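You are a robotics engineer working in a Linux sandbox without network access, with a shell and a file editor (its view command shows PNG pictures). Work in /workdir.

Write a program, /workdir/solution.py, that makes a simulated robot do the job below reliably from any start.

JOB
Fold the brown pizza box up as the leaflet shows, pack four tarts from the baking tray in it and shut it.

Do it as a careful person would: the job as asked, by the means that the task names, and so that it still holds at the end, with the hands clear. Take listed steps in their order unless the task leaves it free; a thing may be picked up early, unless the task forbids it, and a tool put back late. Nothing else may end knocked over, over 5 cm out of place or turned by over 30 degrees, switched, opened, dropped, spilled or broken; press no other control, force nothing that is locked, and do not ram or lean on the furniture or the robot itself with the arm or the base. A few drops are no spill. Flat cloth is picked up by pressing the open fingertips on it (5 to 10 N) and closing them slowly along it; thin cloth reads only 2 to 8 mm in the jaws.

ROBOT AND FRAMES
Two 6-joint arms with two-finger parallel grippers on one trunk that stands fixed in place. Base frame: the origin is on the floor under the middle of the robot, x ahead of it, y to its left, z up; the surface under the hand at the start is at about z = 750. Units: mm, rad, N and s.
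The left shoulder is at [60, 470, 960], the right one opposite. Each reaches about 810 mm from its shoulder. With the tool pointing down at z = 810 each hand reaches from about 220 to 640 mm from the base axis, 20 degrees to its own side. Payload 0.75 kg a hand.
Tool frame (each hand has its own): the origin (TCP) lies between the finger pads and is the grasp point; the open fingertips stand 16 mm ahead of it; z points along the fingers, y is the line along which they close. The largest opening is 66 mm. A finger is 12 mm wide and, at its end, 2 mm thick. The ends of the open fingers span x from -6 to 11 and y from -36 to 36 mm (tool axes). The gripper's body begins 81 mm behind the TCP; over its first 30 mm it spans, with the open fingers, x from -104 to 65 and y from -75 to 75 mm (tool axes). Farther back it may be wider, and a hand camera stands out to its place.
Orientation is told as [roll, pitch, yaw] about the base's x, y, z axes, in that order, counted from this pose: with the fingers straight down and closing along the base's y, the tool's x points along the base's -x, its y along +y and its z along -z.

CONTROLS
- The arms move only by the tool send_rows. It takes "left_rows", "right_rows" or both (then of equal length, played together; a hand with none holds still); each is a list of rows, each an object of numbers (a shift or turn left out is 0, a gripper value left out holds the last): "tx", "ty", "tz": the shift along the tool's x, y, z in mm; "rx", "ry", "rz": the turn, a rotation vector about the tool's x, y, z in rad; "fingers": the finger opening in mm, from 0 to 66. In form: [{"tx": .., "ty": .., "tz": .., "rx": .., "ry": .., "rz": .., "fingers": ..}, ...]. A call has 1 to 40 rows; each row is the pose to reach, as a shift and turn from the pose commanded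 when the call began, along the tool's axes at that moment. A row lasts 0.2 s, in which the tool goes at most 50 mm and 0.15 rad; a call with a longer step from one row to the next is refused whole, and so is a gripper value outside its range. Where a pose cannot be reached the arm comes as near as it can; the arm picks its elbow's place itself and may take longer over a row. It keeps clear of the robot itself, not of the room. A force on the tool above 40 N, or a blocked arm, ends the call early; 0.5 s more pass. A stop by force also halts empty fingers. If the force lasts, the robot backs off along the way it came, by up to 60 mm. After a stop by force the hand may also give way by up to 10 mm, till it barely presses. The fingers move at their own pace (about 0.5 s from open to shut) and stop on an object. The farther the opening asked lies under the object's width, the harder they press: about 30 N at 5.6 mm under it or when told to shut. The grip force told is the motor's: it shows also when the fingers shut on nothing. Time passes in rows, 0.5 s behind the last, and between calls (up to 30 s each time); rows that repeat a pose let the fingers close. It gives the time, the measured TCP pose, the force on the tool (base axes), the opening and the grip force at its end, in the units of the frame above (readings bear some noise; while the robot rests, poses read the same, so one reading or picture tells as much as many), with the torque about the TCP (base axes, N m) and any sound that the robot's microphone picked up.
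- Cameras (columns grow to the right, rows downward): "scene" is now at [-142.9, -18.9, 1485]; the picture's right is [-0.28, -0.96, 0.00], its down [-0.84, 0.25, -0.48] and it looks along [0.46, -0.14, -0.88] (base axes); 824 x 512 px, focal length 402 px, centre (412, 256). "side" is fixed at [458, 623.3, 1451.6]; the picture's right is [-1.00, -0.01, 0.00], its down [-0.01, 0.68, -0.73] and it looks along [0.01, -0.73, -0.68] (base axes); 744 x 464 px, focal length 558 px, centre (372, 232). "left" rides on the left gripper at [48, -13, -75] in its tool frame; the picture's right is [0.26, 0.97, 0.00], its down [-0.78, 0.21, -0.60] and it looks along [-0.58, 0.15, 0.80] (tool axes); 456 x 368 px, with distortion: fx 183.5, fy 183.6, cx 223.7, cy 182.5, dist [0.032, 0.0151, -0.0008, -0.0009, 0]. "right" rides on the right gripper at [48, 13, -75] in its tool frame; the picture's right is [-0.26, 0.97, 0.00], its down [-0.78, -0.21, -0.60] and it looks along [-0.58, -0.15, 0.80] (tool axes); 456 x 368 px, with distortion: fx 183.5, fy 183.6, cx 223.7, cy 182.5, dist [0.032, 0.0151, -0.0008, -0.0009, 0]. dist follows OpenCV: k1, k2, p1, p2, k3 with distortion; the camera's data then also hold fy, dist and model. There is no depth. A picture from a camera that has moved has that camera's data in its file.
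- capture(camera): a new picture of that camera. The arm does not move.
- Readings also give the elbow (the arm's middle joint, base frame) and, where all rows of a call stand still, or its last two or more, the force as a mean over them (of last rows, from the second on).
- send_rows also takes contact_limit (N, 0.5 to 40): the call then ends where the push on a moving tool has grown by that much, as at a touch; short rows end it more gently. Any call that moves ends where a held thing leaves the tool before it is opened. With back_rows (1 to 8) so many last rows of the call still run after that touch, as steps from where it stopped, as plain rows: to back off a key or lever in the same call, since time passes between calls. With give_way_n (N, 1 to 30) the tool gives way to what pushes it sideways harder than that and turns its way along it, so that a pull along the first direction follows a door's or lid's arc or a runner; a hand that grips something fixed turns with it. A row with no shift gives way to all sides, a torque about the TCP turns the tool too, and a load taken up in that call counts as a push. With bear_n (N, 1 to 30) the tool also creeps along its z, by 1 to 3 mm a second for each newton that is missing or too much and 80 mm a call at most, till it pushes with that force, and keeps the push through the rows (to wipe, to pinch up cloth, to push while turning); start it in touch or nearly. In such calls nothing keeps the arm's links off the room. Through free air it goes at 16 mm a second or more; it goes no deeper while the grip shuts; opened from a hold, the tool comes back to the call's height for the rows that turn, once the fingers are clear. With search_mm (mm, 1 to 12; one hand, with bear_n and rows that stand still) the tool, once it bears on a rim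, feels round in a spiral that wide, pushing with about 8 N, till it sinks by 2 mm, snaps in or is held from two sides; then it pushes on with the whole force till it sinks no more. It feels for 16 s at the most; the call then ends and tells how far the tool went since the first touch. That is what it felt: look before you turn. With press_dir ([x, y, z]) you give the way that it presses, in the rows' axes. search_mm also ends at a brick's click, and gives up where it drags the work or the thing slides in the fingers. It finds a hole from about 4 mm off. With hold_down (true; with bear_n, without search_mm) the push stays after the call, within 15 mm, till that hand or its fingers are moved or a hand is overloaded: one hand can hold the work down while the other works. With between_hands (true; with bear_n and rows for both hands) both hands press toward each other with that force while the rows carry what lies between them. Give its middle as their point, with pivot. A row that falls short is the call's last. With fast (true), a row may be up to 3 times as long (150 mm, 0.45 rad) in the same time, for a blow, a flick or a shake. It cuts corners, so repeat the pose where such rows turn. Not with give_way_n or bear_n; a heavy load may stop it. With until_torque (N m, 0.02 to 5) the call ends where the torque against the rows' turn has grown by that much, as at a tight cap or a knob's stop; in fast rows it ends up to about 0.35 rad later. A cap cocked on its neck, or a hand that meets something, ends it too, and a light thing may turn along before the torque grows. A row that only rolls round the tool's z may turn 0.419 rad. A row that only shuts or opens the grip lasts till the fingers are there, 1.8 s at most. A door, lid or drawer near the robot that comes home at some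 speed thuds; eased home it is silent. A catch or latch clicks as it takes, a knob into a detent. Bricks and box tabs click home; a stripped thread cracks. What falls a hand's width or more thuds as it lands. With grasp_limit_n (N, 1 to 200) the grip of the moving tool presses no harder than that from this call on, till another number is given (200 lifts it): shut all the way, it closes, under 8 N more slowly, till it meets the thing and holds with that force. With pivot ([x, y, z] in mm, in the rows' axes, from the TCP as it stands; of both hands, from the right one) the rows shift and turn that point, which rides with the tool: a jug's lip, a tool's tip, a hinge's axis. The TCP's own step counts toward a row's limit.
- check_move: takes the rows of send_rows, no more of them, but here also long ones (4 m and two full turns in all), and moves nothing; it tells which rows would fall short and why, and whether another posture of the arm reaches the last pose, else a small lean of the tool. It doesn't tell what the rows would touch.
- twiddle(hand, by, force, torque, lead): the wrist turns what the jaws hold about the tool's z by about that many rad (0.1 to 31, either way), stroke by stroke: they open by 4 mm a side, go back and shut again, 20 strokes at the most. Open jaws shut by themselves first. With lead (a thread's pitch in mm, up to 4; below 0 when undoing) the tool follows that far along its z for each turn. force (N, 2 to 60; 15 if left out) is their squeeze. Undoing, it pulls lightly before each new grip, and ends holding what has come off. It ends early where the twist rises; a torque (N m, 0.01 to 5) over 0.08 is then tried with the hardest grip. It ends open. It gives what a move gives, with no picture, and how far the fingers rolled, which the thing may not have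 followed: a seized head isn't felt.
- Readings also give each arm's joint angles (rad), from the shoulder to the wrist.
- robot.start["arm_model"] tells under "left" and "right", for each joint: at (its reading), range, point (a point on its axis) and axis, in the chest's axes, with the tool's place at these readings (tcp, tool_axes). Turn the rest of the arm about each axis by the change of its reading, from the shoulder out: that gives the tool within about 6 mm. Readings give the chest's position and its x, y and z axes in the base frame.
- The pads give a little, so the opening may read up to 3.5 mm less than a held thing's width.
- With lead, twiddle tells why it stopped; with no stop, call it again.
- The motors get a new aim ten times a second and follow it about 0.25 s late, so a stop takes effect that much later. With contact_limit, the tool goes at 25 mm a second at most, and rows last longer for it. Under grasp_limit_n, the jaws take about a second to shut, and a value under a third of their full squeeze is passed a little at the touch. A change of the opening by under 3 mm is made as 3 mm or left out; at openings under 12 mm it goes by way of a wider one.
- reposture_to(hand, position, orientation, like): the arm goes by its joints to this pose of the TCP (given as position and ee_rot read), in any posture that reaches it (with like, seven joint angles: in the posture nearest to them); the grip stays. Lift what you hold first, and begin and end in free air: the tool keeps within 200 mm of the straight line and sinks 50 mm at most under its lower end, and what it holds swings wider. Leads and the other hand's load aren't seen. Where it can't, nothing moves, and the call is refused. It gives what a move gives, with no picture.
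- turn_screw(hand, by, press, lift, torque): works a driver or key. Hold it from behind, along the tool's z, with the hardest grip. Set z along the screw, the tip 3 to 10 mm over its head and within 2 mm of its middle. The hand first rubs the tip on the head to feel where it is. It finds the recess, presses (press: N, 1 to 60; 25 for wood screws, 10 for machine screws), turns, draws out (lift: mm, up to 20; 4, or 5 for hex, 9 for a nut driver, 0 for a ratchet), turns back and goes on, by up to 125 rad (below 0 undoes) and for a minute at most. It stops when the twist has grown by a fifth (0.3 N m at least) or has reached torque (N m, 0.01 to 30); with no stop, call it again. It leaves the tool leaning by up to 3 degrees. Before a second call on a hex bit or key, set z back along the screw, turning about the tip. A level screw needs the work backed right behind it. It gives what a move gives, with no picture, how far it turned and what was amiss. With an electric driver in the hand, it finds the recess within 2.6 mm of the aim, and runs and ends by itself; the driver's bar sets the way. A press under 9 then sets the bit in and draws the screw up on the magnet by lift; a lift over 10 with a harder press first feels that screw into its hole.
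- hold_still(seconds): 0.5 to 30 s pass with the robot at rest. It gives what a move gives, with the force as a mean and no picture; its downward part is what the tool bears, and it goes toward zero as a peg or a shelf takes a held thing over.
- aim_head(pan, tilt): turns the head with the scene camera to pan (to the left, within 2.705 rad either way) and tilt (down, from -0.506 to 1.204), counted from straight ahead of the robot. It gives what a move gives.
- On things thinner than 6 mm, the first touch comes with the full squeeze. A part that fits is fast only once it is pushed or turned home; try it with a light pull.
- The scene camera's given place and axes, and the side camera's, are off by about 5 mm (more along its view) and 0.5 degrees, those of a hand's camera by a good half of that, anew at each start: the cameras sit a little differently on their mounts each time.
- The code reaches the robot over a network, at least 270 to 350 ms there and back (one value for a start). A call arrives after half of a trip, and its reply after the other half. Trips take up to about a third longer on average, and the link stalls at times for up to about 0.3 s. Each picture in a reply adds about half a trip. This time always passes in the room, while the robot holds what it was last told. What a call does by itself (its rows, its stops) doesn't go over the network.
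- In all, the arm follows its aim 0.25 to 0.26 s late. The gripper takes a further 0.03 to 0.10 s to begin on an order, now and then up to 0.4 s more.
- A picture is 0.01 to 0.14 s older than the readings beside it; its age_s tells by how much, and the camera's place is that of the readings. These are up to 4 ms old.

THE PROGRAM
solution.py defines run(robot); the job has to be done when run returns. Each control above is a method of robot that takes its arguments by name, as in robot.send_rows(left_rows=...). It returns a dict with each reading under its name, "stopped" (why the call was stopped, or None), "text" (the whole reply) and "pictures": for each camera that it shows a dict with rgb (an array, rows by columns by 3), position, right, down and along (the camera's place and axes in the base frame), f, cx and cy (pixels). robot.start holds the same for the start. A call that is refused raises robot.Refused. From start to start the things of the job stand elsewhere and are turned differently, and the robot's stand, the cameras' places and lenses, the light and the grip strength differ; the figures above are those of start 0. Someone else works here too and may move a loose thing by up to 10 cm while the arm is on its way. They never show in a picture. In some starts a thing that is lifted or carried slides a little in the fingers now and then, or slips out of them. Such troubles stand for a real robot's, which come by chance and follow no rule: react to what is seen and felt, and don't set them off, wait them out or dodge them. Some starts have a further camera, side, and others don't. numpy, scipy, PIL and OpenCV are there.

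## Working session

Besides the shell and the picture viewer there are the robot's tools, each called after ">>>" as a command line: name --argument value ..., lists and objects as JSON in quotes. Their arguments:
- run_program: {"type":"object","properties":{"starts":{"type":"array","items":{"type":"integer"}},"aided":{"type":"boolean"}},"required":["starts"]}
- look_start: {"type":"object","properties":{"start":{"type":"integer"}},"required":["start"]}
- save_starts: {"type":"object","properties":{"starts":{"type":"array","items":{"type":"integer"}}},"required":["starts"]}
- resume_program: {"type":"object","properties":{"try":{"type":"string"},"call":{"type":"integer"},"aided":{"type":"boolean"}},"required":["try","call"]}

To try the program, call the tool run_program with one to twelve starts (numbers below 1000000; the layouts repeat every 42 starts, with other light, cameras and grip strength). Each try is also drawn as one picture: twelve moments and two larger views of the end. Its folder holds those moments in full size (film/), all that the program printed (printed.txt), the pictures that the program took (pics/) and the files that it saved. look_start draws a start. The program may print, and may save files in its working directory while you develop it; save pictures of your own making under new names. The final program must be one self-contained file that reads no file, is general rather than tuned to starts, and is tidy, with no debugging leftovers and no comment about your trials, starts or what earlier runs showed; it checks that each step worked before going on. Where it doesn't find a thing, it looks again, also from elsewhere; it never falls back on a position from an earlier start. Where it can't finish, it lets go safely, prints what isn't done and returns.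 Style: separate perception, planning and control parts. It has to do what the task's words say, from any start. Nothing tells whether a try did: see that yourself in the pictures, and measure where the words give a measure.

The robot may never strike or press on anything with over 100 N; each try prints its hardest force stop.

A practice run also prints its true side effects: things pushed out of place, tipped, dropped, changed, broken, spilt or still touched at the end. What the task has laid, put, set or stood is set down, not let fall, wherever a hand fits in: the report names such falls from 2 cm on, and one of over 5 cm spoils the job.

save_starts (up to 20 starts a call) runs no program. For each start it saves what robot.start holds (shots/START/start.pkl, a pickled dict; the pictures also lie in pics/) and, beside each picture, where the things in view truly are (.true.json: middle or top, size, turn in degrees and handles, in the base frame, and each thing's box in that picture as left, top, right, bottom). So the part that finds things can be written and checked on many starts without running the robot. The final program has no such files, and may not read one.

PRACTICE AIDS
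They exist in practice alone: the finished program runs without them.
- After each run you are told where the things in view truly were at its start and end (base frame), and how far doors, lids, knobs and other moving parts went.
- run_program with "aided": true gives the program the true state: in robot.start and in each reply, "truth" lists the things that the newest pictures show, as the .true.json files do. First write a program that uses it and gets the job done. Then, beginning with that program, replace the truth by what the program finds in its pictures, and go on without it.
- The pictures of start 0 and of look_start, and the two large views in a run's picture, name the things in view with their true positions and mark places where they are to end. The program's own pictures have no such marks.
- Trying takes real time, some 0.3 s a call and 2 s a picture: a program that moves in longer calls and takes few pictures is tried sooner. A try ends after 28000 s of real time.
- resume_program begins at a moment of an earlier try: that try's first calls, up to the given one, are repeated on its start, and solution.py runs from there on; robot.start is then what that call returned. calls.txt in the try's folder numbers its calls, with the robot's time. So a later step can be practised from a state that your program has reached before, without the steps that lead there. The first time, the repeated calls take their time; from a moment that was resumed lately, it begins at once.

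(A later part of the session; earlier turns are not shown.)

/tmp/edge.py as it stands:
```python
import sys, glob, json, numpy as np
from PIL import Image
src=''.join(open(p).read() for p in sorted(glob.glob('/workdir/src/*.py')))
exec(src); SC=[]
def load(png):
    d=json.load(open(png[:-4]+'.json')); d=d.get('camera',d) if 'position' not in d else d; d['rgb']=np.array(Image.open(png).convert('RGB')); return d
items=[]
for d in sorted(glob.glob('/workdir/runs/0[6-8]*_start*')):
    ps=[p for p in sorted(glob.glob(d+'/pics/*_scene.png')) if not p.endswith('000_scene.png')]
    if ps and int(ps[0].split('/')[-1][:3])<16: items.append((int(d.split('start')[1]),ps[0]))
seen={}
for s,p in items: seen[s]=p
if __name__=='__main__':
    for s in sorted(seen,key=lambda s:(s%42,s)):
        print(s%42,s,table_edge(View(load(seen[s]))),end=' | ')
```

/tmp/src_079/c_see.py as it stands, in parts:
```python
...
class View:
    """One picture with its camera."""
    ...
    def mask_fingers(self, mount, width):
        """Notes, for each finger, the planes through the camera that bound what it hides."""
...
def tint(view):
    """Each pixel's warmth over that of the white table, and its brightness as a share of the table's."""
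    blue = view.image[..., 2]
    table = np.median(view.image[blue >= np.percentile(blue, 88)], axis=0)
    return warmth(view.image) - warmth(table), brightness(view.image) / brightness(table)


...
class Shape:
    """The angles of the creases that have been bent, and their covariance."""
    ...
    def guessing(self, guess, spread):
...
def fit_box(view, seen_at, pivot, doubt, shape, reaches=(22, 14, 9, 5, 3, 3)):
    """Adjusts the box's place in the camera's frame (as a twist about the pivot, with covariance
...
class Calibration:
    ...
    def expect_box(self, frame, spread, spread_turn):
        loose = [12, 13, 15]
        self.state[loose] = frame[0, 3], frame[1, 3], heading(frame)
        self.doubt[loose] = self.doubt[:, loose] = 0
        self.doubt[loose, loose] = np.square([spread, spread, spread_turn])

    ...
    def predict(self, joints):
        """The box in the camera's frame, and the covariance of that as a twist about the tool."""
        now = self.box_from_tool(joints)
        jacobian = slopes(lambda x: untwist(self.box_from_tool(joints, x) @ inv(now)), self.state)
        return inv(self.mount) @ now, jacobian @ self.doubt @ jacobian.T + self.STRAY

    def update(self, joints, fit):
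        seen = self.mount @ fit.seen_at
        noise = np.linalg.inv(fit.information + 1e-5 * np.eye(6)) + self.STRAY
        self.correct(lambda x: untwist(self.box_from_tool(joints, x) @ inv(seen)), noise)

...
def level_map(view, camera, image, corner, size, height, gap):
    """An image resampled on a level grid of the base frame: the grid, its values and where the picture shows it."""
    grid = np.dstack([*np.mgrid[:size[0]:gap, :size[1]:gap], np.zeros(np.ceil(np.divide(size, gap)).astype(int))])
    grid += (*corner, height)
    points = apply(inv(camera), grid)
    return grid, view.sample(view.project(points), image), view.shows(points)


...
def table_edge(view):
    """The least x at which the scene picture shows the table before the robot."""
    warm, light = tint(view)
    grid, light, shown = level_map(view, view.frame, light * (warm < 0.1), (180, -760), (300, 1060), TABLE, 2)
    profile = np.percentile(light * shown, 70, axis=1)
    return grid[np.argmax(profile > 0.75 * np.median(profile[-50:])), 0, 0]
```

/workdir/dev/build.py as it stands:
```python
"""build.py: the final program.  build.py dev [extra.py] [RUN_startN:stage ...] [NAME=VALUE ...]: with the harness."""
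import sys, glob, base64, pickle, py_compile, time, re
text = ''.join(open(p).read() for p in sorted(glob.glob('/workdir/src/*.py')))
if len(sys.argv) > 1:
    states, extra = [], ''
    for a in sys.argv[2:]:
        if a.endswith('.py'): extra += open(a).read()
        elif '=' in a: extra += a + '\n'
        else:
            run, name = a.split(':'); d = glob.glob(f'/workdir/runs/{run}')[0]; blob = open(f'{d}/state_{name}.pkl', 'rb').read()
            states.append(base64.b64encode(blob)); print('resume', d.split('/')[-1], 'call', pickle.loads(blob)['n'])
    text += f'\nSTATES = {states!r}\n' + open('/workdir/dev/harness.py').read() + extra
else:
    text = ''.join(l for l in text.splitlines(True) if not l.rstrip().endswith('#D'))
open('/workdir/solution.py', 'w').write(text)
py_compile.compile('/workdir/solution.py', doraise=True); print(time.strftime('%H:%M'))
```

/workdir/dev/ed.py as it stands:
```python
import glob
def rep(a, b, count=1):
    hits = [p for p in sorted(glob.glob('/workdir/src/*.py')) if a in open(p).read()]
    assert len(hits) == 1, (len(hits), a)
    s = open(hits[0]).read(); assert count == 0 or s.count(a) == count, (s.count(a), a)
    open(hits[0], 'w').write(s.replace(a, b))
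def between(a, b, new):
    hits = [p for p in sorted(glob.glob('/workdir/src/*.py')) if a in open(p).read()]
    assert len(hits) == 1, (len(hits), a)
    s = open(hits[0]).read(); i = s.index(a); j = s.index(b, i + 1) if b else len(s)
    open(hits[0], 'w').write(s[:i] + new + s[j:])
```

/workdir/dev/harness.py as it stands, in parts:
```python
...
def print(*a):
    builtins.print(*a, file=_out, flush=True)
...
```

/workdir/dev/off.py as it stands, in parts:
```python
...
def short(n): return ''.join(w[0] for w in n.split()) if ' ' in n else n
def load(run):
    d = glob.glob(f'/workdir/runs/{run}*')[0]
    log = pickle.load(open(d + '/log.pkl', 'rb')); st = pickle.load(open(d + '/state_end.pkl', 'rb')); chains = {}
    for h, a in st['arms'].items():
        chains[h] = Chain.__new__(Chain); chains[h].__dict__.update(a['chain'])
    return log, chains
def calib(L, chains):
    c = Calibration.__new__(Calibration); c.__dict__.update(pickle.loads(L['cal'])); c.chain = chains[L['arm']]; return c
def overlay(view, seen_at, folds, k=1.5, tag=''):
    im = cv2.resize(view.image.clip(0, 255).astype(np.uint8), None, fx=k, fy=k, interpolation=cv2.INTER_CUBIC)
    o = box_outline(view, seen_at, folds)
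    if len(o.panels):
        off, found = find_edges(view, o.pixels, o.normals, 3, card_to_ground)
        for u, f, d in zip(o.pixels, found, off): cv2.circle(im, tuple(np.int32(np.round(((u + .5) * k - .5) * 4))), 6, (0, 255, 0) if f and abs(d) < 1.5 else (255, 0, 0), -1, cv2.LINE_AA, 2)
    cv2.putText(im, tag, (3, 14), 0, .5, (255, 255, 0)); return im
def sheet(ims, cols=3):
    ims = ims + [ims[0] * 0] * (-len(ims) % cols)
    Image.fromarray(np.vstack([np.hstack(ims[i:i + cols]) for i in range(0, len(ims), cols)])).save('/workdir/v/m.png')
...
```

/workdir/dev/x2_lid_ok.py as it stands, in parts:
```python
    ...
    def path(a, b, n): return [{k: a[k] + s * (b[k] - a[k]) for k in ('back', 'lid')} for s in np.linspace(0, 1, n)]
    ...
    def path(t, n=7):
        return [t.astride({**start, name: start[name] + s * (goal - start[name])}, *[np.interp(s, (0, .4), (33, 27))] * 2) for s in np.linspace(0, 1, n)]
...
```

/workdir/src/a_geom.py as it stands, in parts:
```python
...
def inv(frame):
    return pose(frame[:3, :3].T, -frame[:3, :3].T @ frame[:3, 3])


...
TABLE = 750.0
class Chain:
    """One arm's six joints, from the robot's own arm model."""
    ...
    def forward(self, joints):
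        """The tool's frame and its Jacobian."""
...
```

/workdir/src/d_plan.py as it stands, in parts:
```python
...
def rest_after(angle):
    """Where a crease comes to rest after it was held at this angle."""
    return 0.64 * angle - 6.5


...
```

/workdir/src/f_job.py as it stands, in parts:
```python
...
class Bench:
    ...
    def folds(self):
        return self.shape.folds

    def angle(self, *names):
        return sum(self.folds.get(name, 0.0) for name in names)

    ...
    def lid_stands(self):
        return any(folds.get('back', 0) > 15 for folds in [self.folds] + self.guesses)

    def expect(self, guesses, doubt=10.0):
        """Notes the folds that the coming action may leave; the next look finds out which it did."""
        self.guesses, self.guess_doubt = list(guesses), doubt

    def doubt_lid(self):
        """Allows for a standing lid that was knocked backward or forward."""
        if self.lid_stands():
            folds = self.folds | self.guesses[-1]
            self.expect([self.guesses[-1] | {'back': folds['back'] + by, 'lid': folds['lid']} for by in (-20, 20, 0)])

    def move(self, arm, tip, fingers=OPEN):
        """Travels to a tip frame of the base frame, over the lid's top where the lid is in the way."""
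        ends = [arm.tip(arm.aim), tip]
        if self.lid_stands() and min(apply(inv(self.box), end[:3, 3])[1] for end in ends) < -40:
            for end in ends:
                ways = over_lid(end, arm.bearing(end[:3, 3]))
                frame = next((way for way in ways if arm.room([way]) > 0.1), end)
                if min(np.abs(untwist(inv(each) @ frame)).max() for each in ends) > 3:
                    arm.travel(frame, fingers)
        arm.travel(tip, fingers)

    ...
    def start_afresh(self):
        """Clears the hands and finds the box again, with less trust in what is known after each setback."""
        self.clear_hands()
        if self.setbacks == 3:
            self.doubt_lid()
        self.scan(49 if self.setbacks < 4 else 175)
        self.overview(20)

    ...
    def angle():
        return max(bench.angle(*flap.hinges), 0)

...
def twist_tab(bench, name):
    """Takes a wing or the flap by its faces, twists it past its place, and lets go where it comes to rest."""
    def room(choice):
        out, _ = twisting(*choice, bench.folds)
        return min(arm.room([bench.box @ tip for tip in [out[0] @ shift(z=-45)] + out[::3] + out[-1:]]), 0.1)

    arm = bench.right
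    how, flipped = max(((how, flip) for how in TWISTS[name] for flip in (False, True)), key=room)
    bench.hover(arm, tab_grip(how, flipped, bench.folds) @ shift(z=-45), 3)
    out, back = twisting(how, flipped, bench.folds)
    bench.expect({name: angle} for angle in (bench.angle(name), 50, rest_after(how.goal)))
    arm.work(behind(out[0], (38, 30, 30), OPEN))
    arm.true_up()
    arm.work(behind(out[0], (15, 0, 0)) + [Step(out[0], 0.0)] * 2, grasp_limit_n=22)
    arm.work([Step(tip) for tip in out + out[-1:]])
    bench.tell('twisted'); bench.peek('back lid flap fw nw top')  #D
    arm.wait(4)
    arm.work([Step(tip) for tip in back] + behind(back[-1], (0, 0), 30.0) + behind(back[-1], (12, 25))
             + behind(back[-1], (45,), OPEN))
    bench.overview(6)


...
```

```bash
cd /workdir; cat > /tmp/e1.py <<'EOF'
import sys; sys.path.insert(0,'/workdir/dev')
from ed import *
between('def table_edge(view):', None, '''def table_edge(view):
    """The x of the table's front edge: the farthest long line at which the picture darkens toward the robot."""
    grid, light, shown = level_map(view, view.frame, tint(view)[1], (180, -700), (260, 1000), TABLE, 2)
    rise = np.median((light[6:] - light[:-6]) / (light[6:] + 0.05) * shown[6:] * shown[:-6], axis=1)
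    return grid[:-6, 0, 0][rise > 0.12].max(initial=grid[0, 0, 0])
''')
EOF
python3 /tmp/e1.py; python3 /tmp/edge.py; echo; cat dev/vis.py | head -40; cat dev/off.py | head -30
```

```text
0 0 274.0 | 0 42 278.0 | 1 1 212.0 | 2 2 228.0 | 2 44 214.0 | 3 3 286.0 | 3 45 278.0 | 4 4 276.0 | 5 5 266.0 | 5 47 268.0 | 5 89 266.0 | 5 131 278.0 | 5 173 272.0 | 6 6 228.0 | 6 48 234.0 | 7 7 272.0 | 7 49 272.0 | 8 8 216.0 | 9 9 208.0 | 9 51 222.0 | 10 10 276.0 | 10 52 288.0 | 11 11 270.0 | 11 53 276.0 | 12 12 232.0 | 12 54 218.0 | 13 13 220.0 | 13 55 222.0 | 14 14 218.0 | 15 15 220.0 | 15 57 228.0 | 16 16 208.0 | 17 17 274.0 | 18 18 330.0 | 18 60 322.0 | 19 19 222.0 | 19 61 226.0 | 20 20 224.0 | 21 21 206.0 | 21 63 212.0 | 22 22 208.0 | 22 64 212.0 | 23 23 276.0 | 23 65 270.0 | 23 107 260.0 | 23 149 282.0 | 24 24 272.0 | 25 25 340.0 | 25 67 332.0 | 25 109 320.0 | 25 151 326.0 | 26 26 218.0 | 26 68 222.0 | 27 27 218.0 | 27 69 236.0 | 28 28 218.0 | 29 29 224.0 | 30 30 316.0 | 30 72 322.0 | 31 31 218.0 | 
# ---- box model
CARD = 2.8
def _mirror(poly): return [(-x, y) for x, y in poly[::-1]]
def _whole(half): return half + _mirror(half)
def _panels():
    P = {'base': (None, None, None, _whole([(86.5, -91.5), (86.5, 91.5)]))}
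    P['front'] = ('base', (0, 91.5), (1, 0), _whole([(86.5, 91.5), (86.5, 139.5)]))
    P['top'] = ('front', (0, 139.5), (1, 0), _whole([(82.5, 139.5), (82.5, 146.4)]))
    P['inner'] = ('top', (0, 146.4), (1, 0), _whole([(82.5, 146.4), (82.5, 191.5), (64, 191.5), (62, 194), (31, 194), (29, 191.5)]))
    P['back'] = ('base', (0, -91.5), (-1, 0), _whole([(86.5, -139.5), (86.5, -91.5)]))
    P['lid'] = ('back', (0, -139.5), (-1, 0), _whole([(82, -312), (82, -139.5)]))
    P['flap'] = ('lid', (0, -312), (-1, 0), _whole([(66, -350), (77, -312)]))
    for s, n in ((1, 'far'), (-1, 'near')):
        m = (lambda q: q) if s > 0 else _mirror
        P['side_' + n] = ('base', (86.5 * s, 0), (0, -s), m([(86.5, -88), (134.5, -88), (134.5, 88), (86.5, 88)]))
        P['fear_' + n] = ('side_' + n, (0, 88), (1, 0), m([(89.5, 88), (133, 88), (133, 128), (120, 146.5), (89.5, 146.5)]))
        P['bear_' + n] = ('side_' + n, (0, -88), (-1, 0), m([(89.5, -142), (120, -142), (133, -124), (133, -88), (89.5, -88)]))
        P['wing_' + n] = ('lid', (82 * s, 0), (0, -s), m([(82, -303), (121, -291), (121, -187), (109, -168), (95, -153), (82, -147)]))
    return P
PANELS = _panels()
NAMES = list(PANELS)
def panel_frames(folds):
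    """For each panel, the map from the flat blank's coordinates to the box frame."""
    F = {}
    for n, (parent, p, a, _) in PANELS.items():
        if parent is None:
            F[n] = np.eye(4); continue
        c = np.array([p[0], p[1], CARD / 2]); R = rot([a[0], a[1], 0], folds.get(n, 0.0))
        F[n] = F[parent] @ pose(R, c - R @ c)
    return F
def apply(T, P): return np.asarray(P, float) @ T[:3, :3].T + T[:3, 3]
SLOTS = [[(s * 47 - 18, 82), (s * 47 - 18, 87), (s * 47 + 18, 87), (s * 47 + 18, 82)] for s in (1, -1)]
def _edge_samples(gap=5.0):
    out = []
    for i, n in enumerate(NAMES):
        for poly in [PANELS[n][3]] + (SLOTS if n == 'base' else []):
            poly = np.array(poly, float)
            for a, b in zip(poly, np.roll(poly, -1, 0)):
                L = np.linalg.norm(b - a)
                if L < 4.5: continue
"""Offline tools: the program's parts with the logs of a run."""
import pickle, glob, sys, json
from PIL import Image
for _p in sorted(glob.glob('/workdir/src/*.py')): exec(compile(open(_p).read(), _p, 'exec'))
def f1(v): return '[' + ' '.join('%.1f' % x for x in np.ravel(v)) + ']'
def short(n): return ''.join(w[0] for w in n.split()) if ' ' in n else n
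def load(run):
    d = glob.glob(f'/workdir/runs/{run}*')[0]
    log = pickle.load(open(d + '/log.pkl', 'rb')); st = pickle.load(open(d + '/state_end.pkl', 'rb')); chains = {}
    for h, a in st['arms'].items():
        chains[h] = Chain.__new__(Chain); chains[h].__dict__.update(a['chain'])
    return log, chains
def calib(L, chains):
    c = Calibration.__new__(Calibration); c.__dict__.update(pickle.loads(L['cal'])); c.chain = chains[L['arm']]; return c
def overlay(view, seen_at, folds, k=1.5, tag=''):
    im = cv2.resize(view.image.clip(0, 255).astype(np.uint8), None, fx=k, fy=k, interpolation=cv2.INTER_CUBIC)
    o = box_outline(view, seen_at, folds)
    if len(o.panels):
        off, found = find_edges(view, o.pixels, o.normals, 3, card_to_ground)
        for u, f, d in zip(o.pixels, found, off): cv2.circle(im, tuple(np.int32(np.round(((u + .5) * k - .5) * 4))), 6, (0, 255, 0) if f and abs(d) < 1.5 else (255, 0, 0), -1, cv2.LINE_AA, 2)
    cv2.putText(im, tag, (3, 14), 0, .5, (255, 255, 0)); return im
def sheet(ims, cols=3):
    ims = ims + [ims[0] * 0] * (-len(ims) % cols)
    Image.fromarray(np.vstack([np.hstack(ims[i:i + cols]) for i in range(0, len(ims), cols)])).save('/workdir/v/m.png')
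def show(run, ns=None, k=1.3, cols=3):
    log, chains = load(run); ims = []
    for L in log['looks']:
        if ns and L['n'] not in ns: continue
        c = calib(L, chains); nxt = [M for M in log['looks'] if M['n'] > L['n'] and M['arm'] == L['arm']]
        if nxt: c = calib(nxt[0], chains)
```

```bash
cd /workdir; sed -n 30,70p dev/off.py; cat > /tmp/l1.py <<'EOF'
exec(open('/workdir/dev/off.py').read().split("if __name__")[0])
log, chains = load('082_start60'); ims=[]
for L in log['looks']:
    if L['n'] not in (463,473,481): continue
    c=calib(L,chains); c.mount=L['mount']; view=View(L['pic']); view.mask_fingers(c.mount,L['width'])
    c.expect_box(L['box'],max(L['spread'],1),max(L['spread'],1)/3)
    seen_at,doubt=c.predict(L['joints']); shape=Shape(**L['shape'])
    for g in L['guesses']:
        fit=fit_box(view,seen_at,inv(c.mount),doubt,shape.guessing(g,10))
        print(L['n'],g,fit.matched,fit.missed,'%.0f'%fit.surprise,{short(k):round(v) for k,v in fit.shape.folds.items() if k in('back','lid','flap','near wing','far wing')})
    ims.append(overlay(view,seen_at,shape.guessing(g,10).folds,1.2,'prior'))
    ims.append(overlay(view,fit.seen_at,fit.shape.folds,1.2,'fit'))
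sheet(ims[::2]+ims[1::2],3)
EOF
python3 /tmp/l1.py
```

```text
        if nxt: c = calib(nxt[0], chains)
        v = View(L['pic']); v.mask_fingers(c.mount, 66)
        ims.append(overlay(v, inv(c.tool(L['joints']) @ c.mount) @ L['after'][0], L['after'][1], k, str(L['n'])))
    sheet(ims, cols)
def shot(s):
    st = pickle.load(open(f'/workdir/shots/{s}/start.pkl', 'rb')); th = {}
    for f in glob.glob(f'/workdir/shots/{s}/pics/*.true.json'):
        for t in json.load(open(f))['things']:
            if t['name'] == 'tart': th.setdefault('tarts', set()).add(tuple(t['centre']))
            else: th[t['name']] = t
    b = th['brown pizza box']
    return st, th, shift(b['centre'][0], b['centre'][1], 750) @ turn(z=b['yaw'] - 180)
463 {'near wing': 0.0} 84 50 0 {'back': 48, 'lid': 36, 'fw': 87, 'nw': 0}
463 {'near wing': 50} 85 52 0 {'back': 48, 'lid': 36, 'fw': 87, 'nw': 50}
463 {'near wing': 92.06} 94 41 0 {'back': 48, 'lid': 36, 'fw': 87, 'nw': 91}
473 {'flap': 0.0} 56 72 0 {'back': 47, 'lid': 37, 'fw': 87, 'nw': 90, 'flap': 10}
473 {'flap': 50} 75 70 3 {'back': 47, 'lid': 36, 'fw': 87, 'nw': 90, 'flap': 51}
473 {'flap': 57.5} 75 70 3 {'back': 47, 'lid': 36, 'fw': 87, 'nw': 90, 'flap': 58}
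481 {'flap': 0.0} 44 88 0 {'back': 47, 'lid': 36, 'fw': 88, 'nw': 90, 'flap': 0}
481 {'flap': 50} 70 64 0 {'back': 47, 'lid': 36, 'fw': 87, 'nw': 90, 'flap': 52}
481 {'flap': 57.5} 77 66 0 {'back': 47, 'lid': 36, 'fw': 87, 'nw': 90, 'flap': 58}
```

View /workdir/v/m.png

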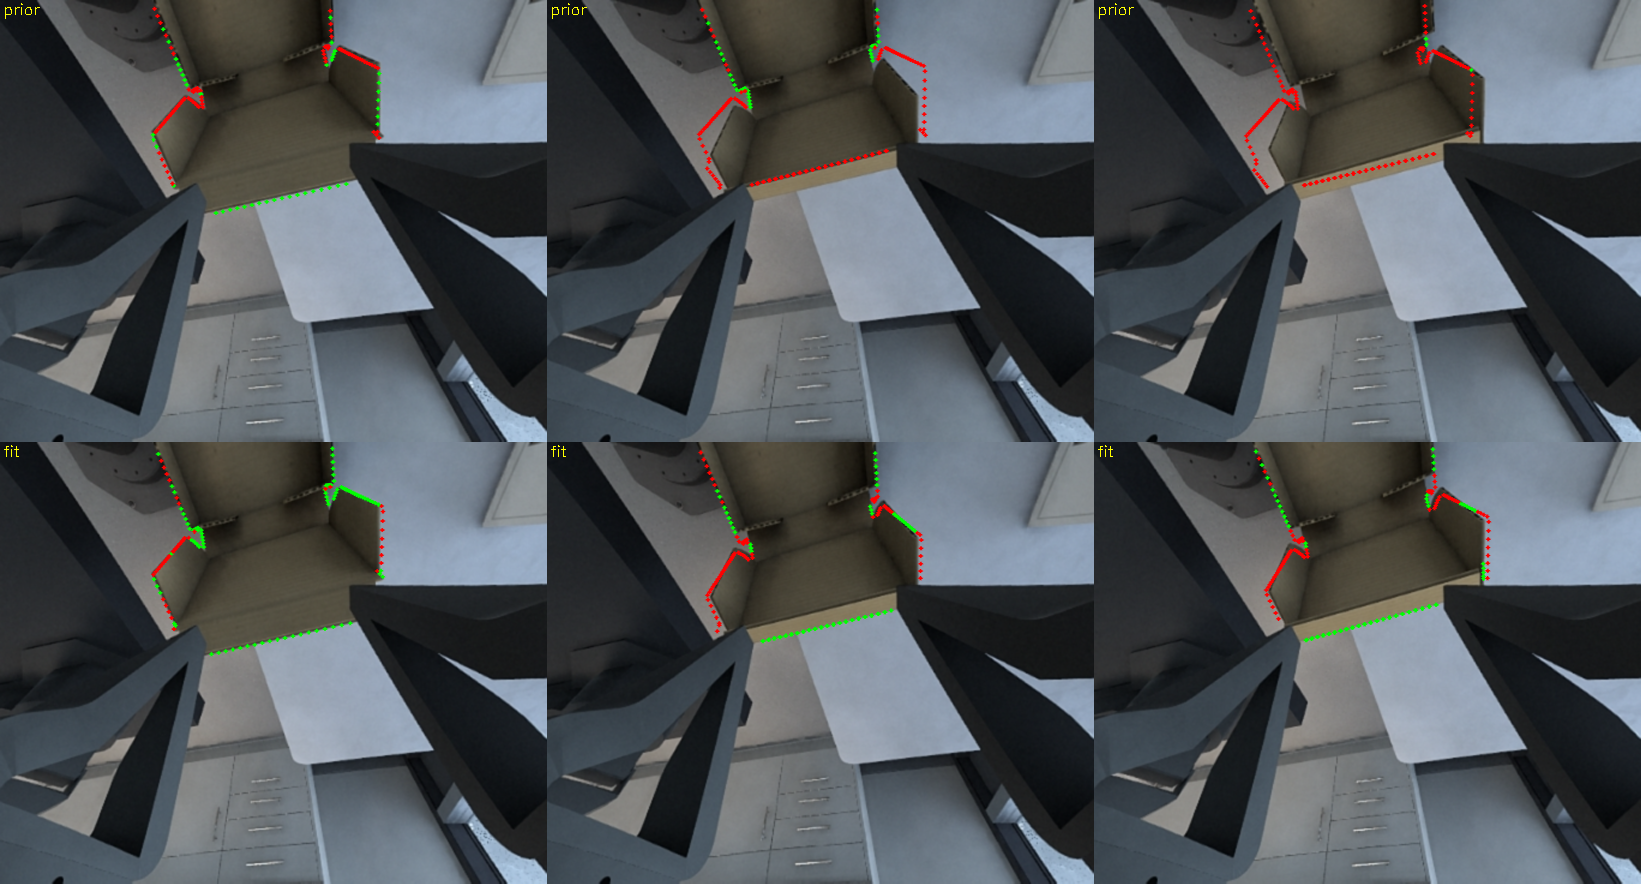

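```bash
cd /workdir; cat > /tmp/l2.py <<'EOF'
exec(open('/workdir/dev/off.py').read().split("if __name__")[0])
import os
rows=[]
for d in sorted(glob.glob('/workdir/runs/082_start*'))+sorted(glob.glob('/workdir/runs/078_start*'))[:6]:
  log, chains = load(os.path.basename(d)+'/../'+os.path.basename(d)) if 0 else (pickle.load(open(d+'/log.pkl','rb')),None)
  st = pickle.load(open(d + '/state_end.pkl', 'rb')); chains = {}
  for h, a in st['arms'].items():
        chains[h] = Chain.__new__(Chain); chains[h].__dict__.update(a['chain'])
  for L in log['looks']:
    names=set(L['guesses'][-1])
    if len(L['guesses'])!=3 or not names<= {'flap','near wing','far wing'} or not names: continue
    name=names.pop()
    c=calib(L,chains); c.mount=L['mount']; view=View(L['pic']); view.mask_fingers(c.mount,L['width'])
    c.expect_box(L['box'],max(L['spread'],1),max(L['spread'],1)/3)
    seen_at,doubt=c.predict(L['joints']); shape=Shape(**L['shape']); out=[]
    for extra in ({}, {k:shape.folds[k] for k in ('back','lid')}):
        fit=max((fit_box(view,seen_at,inv(c.mount),doubt,shape.guessing(g|extra,10)) for g in L['guesses']),key=clarity)
        f=fit.shape.folds
        out.append('%3d/%2d %s=%3.0f b%.0f l%.0f'%(fit.matched,fit.missed,short(name),f[name],f['back'],f['lid']))
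    t=L['truth']; print(d.split('/')[-1],L['n'],' | '.join(out),'T',*['%.0f'%t.get(k,-1) for k in (name,'back','lid')])
EOF
python3 /tmp/l2.py
```

```text
082_start149 597 131/10 fw= 68 b51 l33 | 131/10 fw= 71 b51 l33 T -1 46 37
082_start149 608  79/49 fw= 98 b50 l33 | 115/14 fw= 88 b48 l31 T -1 43 -1
082_start149 619  86/40 nw= 91 b48 l33 | 109/17 nw= 92 b53 l26 T -1 46 33
082_start149 629 138/ 9 flap= 55 b48 l31 | 133/14 flap= 56 b51 l27 T 55 42 -1
082_start173 520 127/12 fw= 67 b48 l37 | 133/11 fw= 68 b49 l35 T -1 45 40
082_start173 531 122/ 7 fw= 86 b47 l35 | 126/ 7 fw= 86 b47 l35 T -1 44 39
082_start173 542 112/12 nw= 95 b47 l35 | 116/ 9 nw= 93 b45 l36 T -1 41 -1
082_start173 552 131/14 flap= 51 b45 l35 | 137/ 6 flap= 51 b42 l36 T 56 40 -1
082_start23 437 116/29 fw= 66 b51 l35 | 112/30 fw= 70 b53 l34 T -1 47 40
082_start23 448 114/23 fw= 89 b51 l36 | 109/25 fw= 90 b53 l34 T -1 47 40
082_start23 459 102/32 nw= 90 b51 l35 | 103/31 nw= 91 b53 l33 T 87 47 -1
082_start23 469  96/63 flap= 55 b51 l34 | 126/32 flap= 55 b51 l31 T 55 48 34
082_start25 448 141/ 8 fw= 67 b49 l37 | 140/ 9 fw= 71 b50 l36 T -1 45 40
082_start25 459 134/10 fw= 90 b49 l36 | 138/ 8 fw= 87 b48 l38 T -1 44 42
082_start25 470 108/30 nw= 89 b49 l35 | 121/16 nw= 91 b51 l32 T -1 46 38
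082_start25 480 149/ 9 flap= 55 b48 l35 | 153/ 6 flap= 56 b46 l35 T 55 42 39
082_start60 441 118/31 fw= 68 b48 l38 | 113/34 fw= 71 b49 l37 T -1 45 41
082_start60 452  97/36 fw= 87 b49 l36 |  95/39 fw= 88 b50 l35 T -1 45 40
082_start60 463  94/41 nw= 91 b48 l36 |  97/38 nw= 91 b48 l36 T -1 43 41
082_start60 473  75/70 flap= 51 b47 l36 | 122/30 flap= 51 b41 l38 T 54 38 -1
082_start60 481  77/66 flap= 58 b47 l36 | 126/27 flap= 50 b40 l38 T 54 38 40
082_start60 488  76/65 flap= 61 b47 l37 | 153/26 flap= 60 b40 l38 T 54 38 40
082_start61 476 141/ 7 fw= 69 b45 l39 | 141/ 7 fw= 67 b45 l39 T -1 40 -1
082_start61 487 130/ 5 fw= 87 b44 l39 | 129/ 6 fw= 88 b45 l38 T -1 41 -1
082_start61 498 125/ 7 nw= 86 b44 l37 | 124/ 2 nw= 88 b47 l34 T -1 43 39
082_start61 509 145/ 3 flap= 55 b43 l37 | 150/ 2 flap= 56 b41 l39 T 54 39 -1
082_start63 608 142/ 5 fw= 67 b46 l38 | 141/ 4 fw= 70 b47 l37 T -1 42 -1
082_start63 619 133/ 5 fw= 87 b46 l38 | 133/ 4 fw= 87 b45 l39 T -1 42 -1
082_start63 630 122/ 8 nw= 87 b45 l37 | 125/ 7 nw= 87 b48 l34 T -1 45 38
082_start63 640 143/ 3 flap= 56 b45 l36 | 143/ 5 flap= 57 b45 l37 T 55 42 -1
082_start64 479 142/ 8 fw= 71 b50 l37 | 142/ 7 fw= 71 b51 l36 T -1 44 42
082_start64 490 121/ 8 fw= 88 b50 l36 | 132/ 8 fw= 90 b52 l34 T -1 44 42
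082_start64 501 124/ 7 nw= 90 b49 l36 | 123/ 8 nw= 90 b50 l36 T 87 44 -1
082_start64 511 145/ 6 flap= 49 b48 l35 | 143/ 5 flap= 52 b48 l35 T 55 44 38
082_start68 502 136/ 7 fw= 70 b47 l38 | 134/ 7 fw= 71 b48 l37 T -1 42 -1
082_start68 513 129/ 6 fw= 88 b47 l37 | 127/ 7 fw= 87 b46 l38 T -1 42 42
082_start68 524 118/10 nw= 90 b46 l36 | 116/ 9 nw= 91 b48 l35 T -1 43 -1
082_start68 534 142/ 9 flap= 56 b46 l35 | 145/ 4 flap= 56 b47 l33 T 55 43 -1
082_start69 473  90/38 fw= 95 b42 l39 | 116/11 fw= 87 b40 l38 T -1 35 -1
082_start69 484 122/ 6 nw= 87 b42 l38 | 118/ 7 nw= 88 b43 l36 T -1 38 -1
082_start69 495 151/ 3 flap= 50 b42 l36 | 154/ 2 flap= 51 b41 l36 T 55 39 -1
082_start72 597 135/ 9 fw= 67 b43 l41 | 137/ 6 fw= 72 b46 l39 T -1 41 -1
082_start72 608 128/ 9 fw= 87 b44 l40 | 130/ 8 fw= 87 b43 l41 T -1 39 -1
082_start72 619 116/15 nw= 91 b44 l40 | 115/13 nw= 91 b44 l39 T -1 38 -1
082_start72 629 144/ 4 flap= 58 b42 l38 | 149/ 2 flap= 56 b43 l36 T 55 42 -1
078_start42 493 139/ 9 fw= 68 b49 l38 | 139/ 8 fw= 68 b49 l38 T -1 45 42
078_start42 505 125/11 fw= 89 b49 l37 | 122/11 fw= 90 b49 l36 T -1 44 42
078_start42 517 108/22 nw= 92 b48 l37 | 124/ 6 nw= 92 b51 l33 T 88 46 -1
078_start42 528 146/ 9 flap= 57 b47 l37 | 149/ 2 flap= 56 b44 l40 T 55 42 41
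078_start44 489 139/ 6 fw= 67 b45 l25 | 138/ 6 fw= 69 b46 l24 T -1 42 -1
078_start44 501  88/44 fw= 91 b45 l24 | 137/ 4 fw= 87 b38 l24 T -1 35 -1
078_start44 545 124/13 nw= 93 b47 l27 | 124/13 nw= 93 b47 l26 T -1 43 -1
078_start44 557 144/13 flap= 51 b47 l28 | 141/13 flap= 50 b43 l32 T 55 42 -1
078_start45 585 128/ 9 fw= 70 b49 l37 | 126/11 fw= 70 b51 l35 T -1 46 39
078_start45 597 126/11 fw= 87 b50 l37 | 127/11 fw= 87 b50 l37 T -1 46 40
078_start45 609 119/11 nw= 90 b50 l36 | 116/13 nw= 91 b52 l34 T 87 47 -1
078_start45 620 143/11 flap= 57 b50 l35 | 145/ 8 flap= 54 b47 l38 T 55 45 -1
078_start47 472 141/13 fw= 68 b48 l37 | 143/ 9 fw= 69 b50 l36 T -1 45 41
078_start47 484 134/ 9 fw= 85 b48 l36 | 136/ 9 fw= 85 b48 l36 T -1 45 39
078_start47 496 122/12 nw= 93 b47 l36 | 121/13 nw= 92 b47 l35 T -1 43 40
078_start47 507 142/13 flap= 62 b46 l36 | 147/ 5 flap= 59 b42 l39 T 56 41 -1
078_start48 522 137/ 8 fw= 70 b48 l39 | 136/10 fw= 71 b50 l37 T -1 45 42
078_start48 534 123/12 fw= 88 b48 l38 | 128/10 fw= 88 b48 l37 T -1 42 44
078_start48 546 128/ 5 nw= 90 b47 l38 | 129/ 5 nw= 90 b47 l38 T -1 43 43
078_start48 557 136/17 flap= 57 b46 l37 | 145/ 7 flap= 55 b42 l40 T 56 40 -1
078_start49 546 145/11 fw= 70 b50 l39 | 145/11 fw= 70 b51 l39 T -1 47 42
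078_start49 558 117/26 fw= 90 b50 l39 | 128/ 9 fw= 90 b52 l36 T -1 47 42
078_start49 570 115/19 nw= 90 b50 l38 | 124/ 8 nw= 92 b54 l34 T 88 -1 40
078_start49 581 145/ 5 flap= 55 b49 l37 | 146/ 5 flap= 55 b48 l37 T 55 45 39
```

```bash
cd /workdir; cat > /tmp/e1.py <<'EOF'
import sys; sys.path.insert(0,'/workdir/dev')
from ed import *
between('    def doubt_lid(self):', '    def move(self, arm', '''    def lid_folds(self):
        return {name: self.angle(name) for name in ('back', 'lid')}

    def doubt_lid(self):
        """Allows for a standing lid that was knocked backward or forward."""
        if self.lid_stands():
            guesses = [self.lid_folds() | guess for guess in self.guesses]
            self.expect(guess | {'back': guess['back'] + by} for by in (-20, 20, 0) for guess in guesses)

''')
rep("if self.setbacks == 3:", "if self.setbacks == 2:")
rep("bench.expect({name: angle} for angle in (bench.angle(name), 50, rest_after(how.goal)))",
    "bench.expect(bench.lid_folds() | {name: angle} for angle in (bench.angle(name), 50, rest_after(how.goal)))")
EOF
python3 /tmp/e1.py; for s in 149 151 63 72 173; do echo "#### $s"; sed -n '/== stage 4/,/== stage 5/p' runs/082_start$s/out.txt | grep -v "ridge\|turning\|lookL.*s[0-9] .*\] $" | cut -c1-150 | head -24; done
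```

```text
#### 149
== stage 4 rolling the front wall over call 398 t1013
402 lookR 117/14 s0 [427 -307 2] z1 T[428 -309 1] top=25(1) inner=71(91)
406 lookR 157/26 s0 [379 -209 1] z1 T[381 -212 0] ns=88(84)
408 lookL 225/10 s3 [379 -202 -0] z1 T[381 -212 0] top=25(1) inner=71(91)
410 lookL 245/9 s4 [377 -208 -1] z0 T[381 -212 0] top=25(1) inner=72(91)
412 lookL 198/8 s3 [380 -207 0] z1 T[381 -212 0] top=24(1) inner=72(91)
414 lookL 258/12 s1 [381 -207 0] z1 T[381 -212 0] top=23(1) inner=72(91)
416 lookR 89/22 s0 [379 -209 0] z1 T[381 -212 0] top=23(1) inner=73(91)
421 lookL 219/19 s0 [380 -208 0] z0 T[381 -212 0] top=23(1) inner=73(91)
423 raised tip [-57 66 55] err [1 -0 1] F [-2 10 -0] w66 g0
425 turned tip [-58 79 31] err [-0 1 -2] F [1 -2 4] w38 g2
427 turned tip [-58 79 25] err [-0 -1 1] F [2 -5 11] w34 g4
428 hooked tip [-58 80 24] err [-0 -0 0] F [0 -5 12] w26 g6
   STOP 429 stopped in row 6 (left hand): the held thing left the tool; the comman [1.5, 0.3, -0.1]
434 lookR 119/10 s0 [379 -203 1] z1 T[381 -206 0] front=92(90) top=24(31) inner=127(126) ns=89(87) nfe=90(90) fs=88(87)
437 astride tip [51 80 20] err [-5 2 -5] F [6 4 -1] w38 g0
   STOP 438 stopped in row 5 (left hand): the held thing left the tool; the comman [2.4, 3.2, 1.2]
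   REFUSED left [9 1 3]
   REFUSED right [2 7 3]
441 squeezed tip [52 90 21] err [-4 2 -4] F [1 0 0] w10 g15
444 pinched tip [52 93 23] err [-4 5 -2] F [0 1 -1] w12 g7
445 lookL 236/12 s2 [381 -197 3] z1 T[382 -200 3] top=58(48) inner=122(123)
466 right tip [52 93 22] err [-4 5 -3] F [3 3 3] w10 g9
475 lookR 177/17 s1 [376 -197 1] z1 T[377 -199 1] front=54(?) top=35(?) inner=84(80)
#### 151
== stage 4 rolling the front wall over call 321 t828
325 lookR 125/11 s0 [421 -305 2] z1 T[421 -306 1] 
329 lookR 168/17 s0 [368 -207 0] z1 T[367 -208 0] 
339 lookR 107/9 s0 [367 -208 0] z1 T[367 -208 0] 
345 raised tip [-56 67 55] err [2 1 1] F [-3 9 1] w66 g0
347 turned tip [-58 78 38] err [-0 -0 2] F [1 -2 6] w40 g2
348 turned tip [-58 81 25] err [-0 1 1] F [1 -3 10] w31 g4
349 hooked tip [-59 81 23] err [-1 1 -1] F [5 -10 6] w25 g5
   STOP 350 stopped in row 2 (left hand): the held thing left the tool; the comman [-1.7, 0.1, 6.1]
355 lookR 118/8 s0 [366 -208 0] z1 T[366 -208 0] front=90(90) top=24(21) inner=127(127) nfe=90(90) fs=87(86) ffe=90(90)
   STOP 357 stopped in row 1 (left hand): the held thing left the tool; the comman [-0.7, -1.2, 1.3]
   REFUSED right [-4 1 -6]
   STOP 360 stopped in row 2 (left hand): the held thing left the tool; the comman [0.2, 0.4, -0.5]
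   REFUSED right [-7 4 -10]
   STOP 363 stopped in row 1 (left hand): the held thing left the tool; the comman [0.5, 0.4, 1.3]
   REFUSED right [-7 4 -7]
   STOP 365 stopped in row 1 (left hand): the held thing left the tool; the comman [0.2, 0.7, 0.0]
   REFUSED right [-7 5 -6]
369 astride tip [53 83 26] err [-3 5 1] F [6 5 -2] w37 g0
370 squeezed tip [52 90 25] err [-4 2 0] F [-4 -3 0] w19 g14
373 pinched tip [52 94 25] err [-4 6 -0] F [2 1 1] w14 g6
374 lookL 173/52 s2 [365 -204 2] z1 T[367 -201 2] top=58(47) inner=122(123)
394 right tip [50 92 21] err [-6 4 -4] F [1 0 1] w12 g7
403 lookR 186/15 s1 [363 -203 1] z0 T[362 -204 1] front=54(?) top=35(?) inner=84(78)
#### 63
== stage 4 rolling the front wall over call 411 t1064
415 lookR 70/10 s0 [422 -321 2] z0 T[424 -324 2] top=17(1) inner=81(92)
419 lookR 156/23 s0 [367 -209 0] z0 T[369 -210 0] 
421 lookL 231/7 s1 [375 -208 2] z-0 T[369 -210 0] top=16(1) inner=81(92)
423 lookL 219/26 s2 [371 -210 1] z1 T[369 -210 0] top=16(1) inner=81(92)
425 lookL 189/6 s0 [370 -210 0] z-0 T[369 -210 0] top=15(1) inner=82(92)
427 lookL 213/9 s0 [371 -211 0] z0 T[369 -210 0] top=15(1) inner=82(92)
429 lookR 98/14 s1 [366 -210 0] z0 T[369 -210 0] top=14(1) inner=82(92)
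434 lookL 174/15 s1 [370 -212 0] z-1 T[369 -210 0] top=14(1) inner=82(92)
436 raised tip [-57 66 53] err [1 0 -1] F [-3 9 2] w66 g0
440 turned tip [-57 77 34] err [1 -1 1] F [1 -2 13] w36 g3
442 turned tip [-57 79 26] err [1 -1 2] F [2 -4 17] w33 g6
443 hooked tip [-58 81 21] err [0 1 -3] F [1 -4 16] w27 g11
446 lookR 116/18 s1 [368 -205 1] z0 T[367 -204 0] front=89(90) top=24(35) inner=127(124) ns=87(87) fs=87(87) ffe=90(90)
   STOP 447 stopped in row 10 (left hand): the held thing left the tool; the comma [-1.0, -1.8, -0.2]
   STOP 452 stopped in row 5 (left hand): the held thing left the tool; the comman [0.9, 1.0, 0.4]
   REFUSED left [4 2 -5]
   REFUSED right [-11 -1 -29]
455 astride tip [47 79 10] err [-8 1 -15] F [4 4 -2] w38 g0
   STOP 456 stopped in row 4 (left hand): the held thing left the tool; the comman [-1.2, 0.6, -0.3]
   REFUSED left [2 4 -6]
   REFUSED right [-1 2 6]
459 squeezed tip [46 89 14] err [-10 1 -11] F [4 3 0] w10 g16
462 pinched tip [45 89 14] err [-11 1 -11] F [-1 -0 -1] w12 g5
#### 72
== stage 4 rolling the front wall over call 417 t1062
421 lookR 124/3 s0 [470 -385 3] z0 T[469 -387 3] top=15(1) inner=82(92)
425 lookR 132/33 s1 [402 -220 -1] z1 T[401 -221 -1] 
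427 lookL 217/5 s1 [403 -226 1] z0 T[401 -221 -1] top=15(1) inner=82(92)
429 lookL 234/23 s2 [398 -226 -1] z1 T[401 -221 -1] top=14(1) inner=82(92)
431 lookL 179/3 s1 [395 -226 -1] z0 T[401 -221 -1] top=14(1) inner=82(92)
433 lookL 203/20 s2 [396 -227 -1] z0 T[401 -221 -1] top=14(1) inner=82(92)
435 lookR 105/32 s2 [402 -220 -1] z1 T[401 -221 -1] top=13(1) inner=82(92)
441 lookL 174/19 s7 [397 -232 -2] z-1 T[401 -221 -1] front=35(44) top=13(1) inner=82(92)
447 raised tip [-60 67 53] err [-2 1 -1] F [1 3 -3] w66 g0
451 turned tip [-60 76 35] err [-2 -2 1] F [-4 7 3] w37 g1
454 turned tip [-59 79 26] err [-1 -2 2] F [-0 -2 9] w33 g3
455 hooked tip [-59 80 25] err [-1 -1 1] F [-2 1 10] w28 g10
458 lookR 108/13 s2 [401 -225 1] z1 T[400 -227 1] front=90(90) top=24(17) inner=127(128) fs=87(86)
461 astride tip [64 82 39] err [8 4 14] F [10 2 8] w37 g1
462 squeezed tip [65 85 38] err [9 -3 13] F [2 -4 16] w15 g17
   TEXT 464 right hand out of reach, approached as far as the arm can: row 1 (row 1: the arm can't take that pose from this posture; short by 0.0 mm a
   STOP 464 short of its goal [-0.2, 0.5, 0.0]
Setback: the right arm was short of its goal.
465 TROUBLE the right arm was short of its goal grip:1286 < squeeze_wall:1691 < roll:2030 < roll_front:2038
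473 scan 0.78 [409 -221 -1] T[403 -221 0]
475 lookR 162/33 s1 [404 -221 -0] z1 T[403 -221 0] front=53(?) top=34(?) inner=84(93)
477 lookL 233/2 s0 [402 -223 -0] z0 T[403 -221 0] top=34(22) inner=85(93)
479 lookL 222/12 s1 [402 -223 -1] z1 T[403 -221 0] top=33(22) inner=85(93)
#### 173
== stage 4 rolling the front wall over call 347 t890
351 lookR 152/6 s0 [427 -290 1] z0 T[427 -273 3] top=15(3) inner=78(88)
355 lookR 163/16 s0 [377 -209 0] z0 T[374 -190 3] inner=78(88)
357 lookL 228/7 s1 [371 -202 4] z0 T[374 -190 3] top=15(3) inner=78(88)
359 lookL 204/21 s6 [365 -198 3] z1 T[374 -190 3] top=15(3) inner=78(88)
361 lookL 192/10 s3 [363 -197 3] z1 T[374 -190 3] top=14(3) inner=78(88)
363 lookL 286/19 s2 [363 -195 2] z1 T[374 -190 3] top=6(3) inner=84(88)
365 lookR 97/11 s6 [377 -208 0] z0 T[374 -190 3] fbe=83(84)
375 raised tip [-60 65 53] err [-2 -1 -1] F [-2 4 0] w66 g0
378 turned tip [-56 78 37] err [2 -0 2] F [2 -6 8] w38 g6
381 turned tip [-57 80 22] err [1 -0 -2] F [1 -7 14] w34 g6
   STOP 382 stopped in row 1 (right hand): the force on the tool passed its limit  [0.2, 0.2, -0.8]
Setback: the left arm was stopped in row 1 (right hand): the force on the tool passed its limit at 40 N (the readings are from after the stop); the co
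383 TROUBLE the left arm was stopped in row 1 (right hand): the force on the tool passed its limit at 40 N (the readings are from after the stop); the
392 scan 0.83 [372 -196 3] T[375 -192 3]
394 lookR 168/35 s1 [377 -210 1] z1 T[375 -192 3] front=54(?) top=33(?)
396 lookL 224/12 s2 [364 -196 3] z0 T[375 -192 3] top=33(13)
398 lookL 219/17 s4 [365 -195 3] z0 T[375 -192 3] top=30(13)
400 lookL 190/10 s1 [365 -195 3] z-0 T[375 -192 3] top=30(13)
402 lookL 203/21 s2 [365 -195 3] z1 T[375 -192 3] top=29(13)
404 lookR 102/12 s5 [376 -207 1] z0 T[375 -192 3] top=31(13)
408 lookL 182/32 s4 [367 -196 3] z-1 T[375 -192 3] top=30(13)
414 raised tip [-59 65 55] err [-1 -1 1] F [-0 3 2] w66 g0
420 turned tip [-58 77 28] err [0 -2 -1] F [1 -3 2] w36 g1
```

```bash
cd /workdir; cat > /tmp/roll.py <<'EOF'
import sys,glob,re
for run in sys.argv[1:]:
  for d in sorted(glob.glob(f'/workdir/runs/{run}_start*')):
    try: t=open(d+'/out.txt').read()
    except: continue
    for k,part in enumerate(re.split(r'\n\d+ raised tip',t)[1:]):
        part=part.split('== stage')[0]
        g=lambda p:(re.search(p,part) or [0,'-'])[1]
        tr=re.search(r'TROUBLE (.{40})',part)
        click='click' in part
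        print(d.split('/')[-1][:12].ljust(12),k,'hook',g(r'hooked.*(w\d+ g\d+)'),'T',g(r'lookR.*top=24\((\S+?)\)'),g(r'lookR.*inner=127\((\S+?)\)'),'ast',g(r'astride.*err (\[.*?\])'),'sq',g(r'squeezed.*(w\d+ g\d+)'),'pin',g(r'pinched tip (\[.*?\])'),g(r'pinched.*F (\[.*?\] w\d+)'),'top',g(r'lookL.*top=5\d\((\S+?)\)'),'drops',part.count('left the tool'),'OK' if click else 'NO', tr[1] if tr else '')
EOF
python3 /tmp/roll.py 076 077 078 082 | sort -k1,1 -s | awk '{print}' | grep -v " OK" ; echo; python3 /tmp/roll.py 076 077 078 082 | grep " OK"
```

```text
078_start45  0 hook w27 g10 T 24 126 ast [-6 5 -4] sq w8 g17 pin [51 94 23] [2 1 -0] w12 top 48 drops 1 NO 
078_start49  0 hook w26 g6 T 21 129 ast [-7 5 -5] sq w11 g15 pin [52 94 22] [-0 -0 1] w14 top 45 drops 2 NO 
078_start54  0 hook w26 g7 T 23 126 ast [-6 -1 -9] sq w9 g15 pin [51 90 19] [2 1 0] w12 top 50 drops 1 NO 
078_start55  0 hook w27 g10 T 14 129 ast [-7 3 -5] sq w13 g14 pin [50 93 24] [-2 -1 0] w14 top 47 drops 3 NO 
082_start149 0 hook w26 g6 T 31 126 ast [-5 2 -5] sq w10 g15 pin [52 93 23] [0 1 -1] w12 top 48 drops 2 NO 
082_start151 0 hook w25 g5 T 21 127 ast [-3 5 1] sq w19 g14 pin [52 94 25] [2 1 1] w14 top 47 drops 5 NO 
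082_start173 0 hook - T - - ast - sq - pin - - top - drops 0 NO the left arm was stopped in row 1 (right
082_start63  0 hook w27 g11 T 35 124 ast [-8 1 -15] sq w10 g16 pin [45 89 14] [-1 -0 -1] w12 top 52 drops 3 NO 
082_start72  0 hook w28 g10 T 17 128 ast [8 4 14] sq w15 g17 pin - - top - drops 0 NO the right arm was short of its goal grip

078_start42  0 hook w26 g8 T 32 125 ast [-5 2 -5] sq w10 g16 pin [50 90 20] [-2 -1 -1] w11 top 52 drops 1 OK 
078_start44  0 hook w26 g2 T 9 140 ast [-7 4 -5] sq w14 g16 pin [48 93 20] [3 2 3] w14 top 40 drops 1 OK 
078_start45  1 hook w25 g6 T 52 106 ast [-6 4 -5] sq w8 g24 pin [49 93 21] [-1 -0 3] w8 top 59 drops 0 OK 
078_start47  0 hook w27 g6 T 34 124 ast [-4 4 -4] sq w11 g16 pin [53 94 25] [2 2 -0] w14 top 44 drops 2 OK 
078_start48  0 hook w26 g5 T 27 126 ast [-8 2 -6] sq w8 g23 pin [49 90 21] [-1 0 -0] w12 top 52 drops 3 OK 
078_start49  1 hook w24 g4 T 44 107 ast [-7 3 -3] sq w8 g22 pin [49 92 23] [-0 0 1] w10 top 56 drops 0 OK 
078_start51  0 hook w26 g7 T 31 127 ast [-4 4 -7] sq w13 g15 pin [48 94 20] [-0 0 2] w13 top 46 drops 1 OK 
078_start52  0 hook w27 g4 T 23 128 ast [-8 0 -9] sq w9 g15 pin [48 92 18] [1 1 1] w11 top 53 drops 1 OK 
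078_start53  0 hook w26 g7 T 30 126 ast [-7 2 -6] sq w8 g16 pin [50 92 23] [0 0 0] w11 top 53 drops 2 OK 
078_start54  1 hook w24 g3 T 43 111 ast [-8 4 -4] sq w9 g18 pin [47 93 22] [-2 -2 -1] w10 top 57 drops 0 OK 
078_start55  1 hook w25 g1 T 48 105 ast [-7 6 -5] sq w8 g19 pin [50 93 20] [-2 -2 1] w10 top 57 drops 0 OK 
078_start57  0 hook w26 g7 T 15 130 ast [-7 4 -5] sq w12 g14 pin [53 93 24] [0 0 -0] w13 top 46 drops 1 OK 
082_start149 1 hook w27 g6 T 52 110 ast [-4 4 -5] sq w9 g18 pin [50 94 22] [-0 -0 2] w9 top 57 drops 0 OK 
082_start151 1 hook w24 g4 T 46 109 ast [-8 4 -6] sq w8 g24 pin [46 92 19] [-2 -1 -1] w9 top 59 drops 0 OK 
082_start173 1 hook w26 g5 T 24 127 ast [-4 5 -5] sq w16 g14 pin [51 95 21] [3 2 4] w13 top 48 drops 1 OK 
082_start23  0 hook w28 g7 T 34 124 ast [0 2 4] sq w14 g16 pin [55 90 30] [-3 -2 0] w15 top 29 drops 1 OK 
082_start25  0 hook w26 g6 T 31 125 ast [-6 2 -7] sq w9 g16 pin [52 90 22] [-5 -4 0] w12 top 50 drops 3 OK 
082_start60  0 hook w27 g6 T 32 125 ast [-5 2 -6] sq w9 g15 pin [48 92 20] [-4 -3 0] w13 top 49 drops 2 OK 
082_start61  0 hook w26 g9 T 33 125 ast [-6 2 -6] sq w12 g14 pin [49 91 19] [2 2 1] w13 top 49 drops 1 OK 
082_start63  1 hook w26 g5 T 50 109 ast [-8 1 -12] sq w9 g16 pin [48 90 13] [1 1 4] w9 top 58 drops 1 OK 
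082_start64  0 hook w26 g12 T 34 124 ast [0 2 4] sq w12 g15 pin [55 91 31] [-4 -2 1] w14 top 36 drops 2 OK 
082_start68  0 hook w26 g6 T 21 127 ast [-4 5 -1] sq w16 g14 pin [49 95 21] [1 1 3] w15 top 44 drops 0 OK 
082_start69  0 hook w22 g23 T 18 132 ast [-5 5 -5] sq w17 g15 pin [49 94 20] [-2 -2 1] w16 top 37 drops 1 OK 
082_start72  1 hook w26 g2 T 29 119 ast [-6 5 -8] sq w11 g16 pin [48 94 18] [3 3 2] w11 top 52 drops 0 OK 
```

```bash
cd /workdir; python3 dev/build.py dev PEEK=False MAX_TROUBLES=10 && python3 dev/dry.py 5 | tail -3 && python3 dev/dry.py 18 | tail -3; cp -r src /tmp/src_083
```

```text
08:46
5 sim time 1160
18 sim time 1217
```

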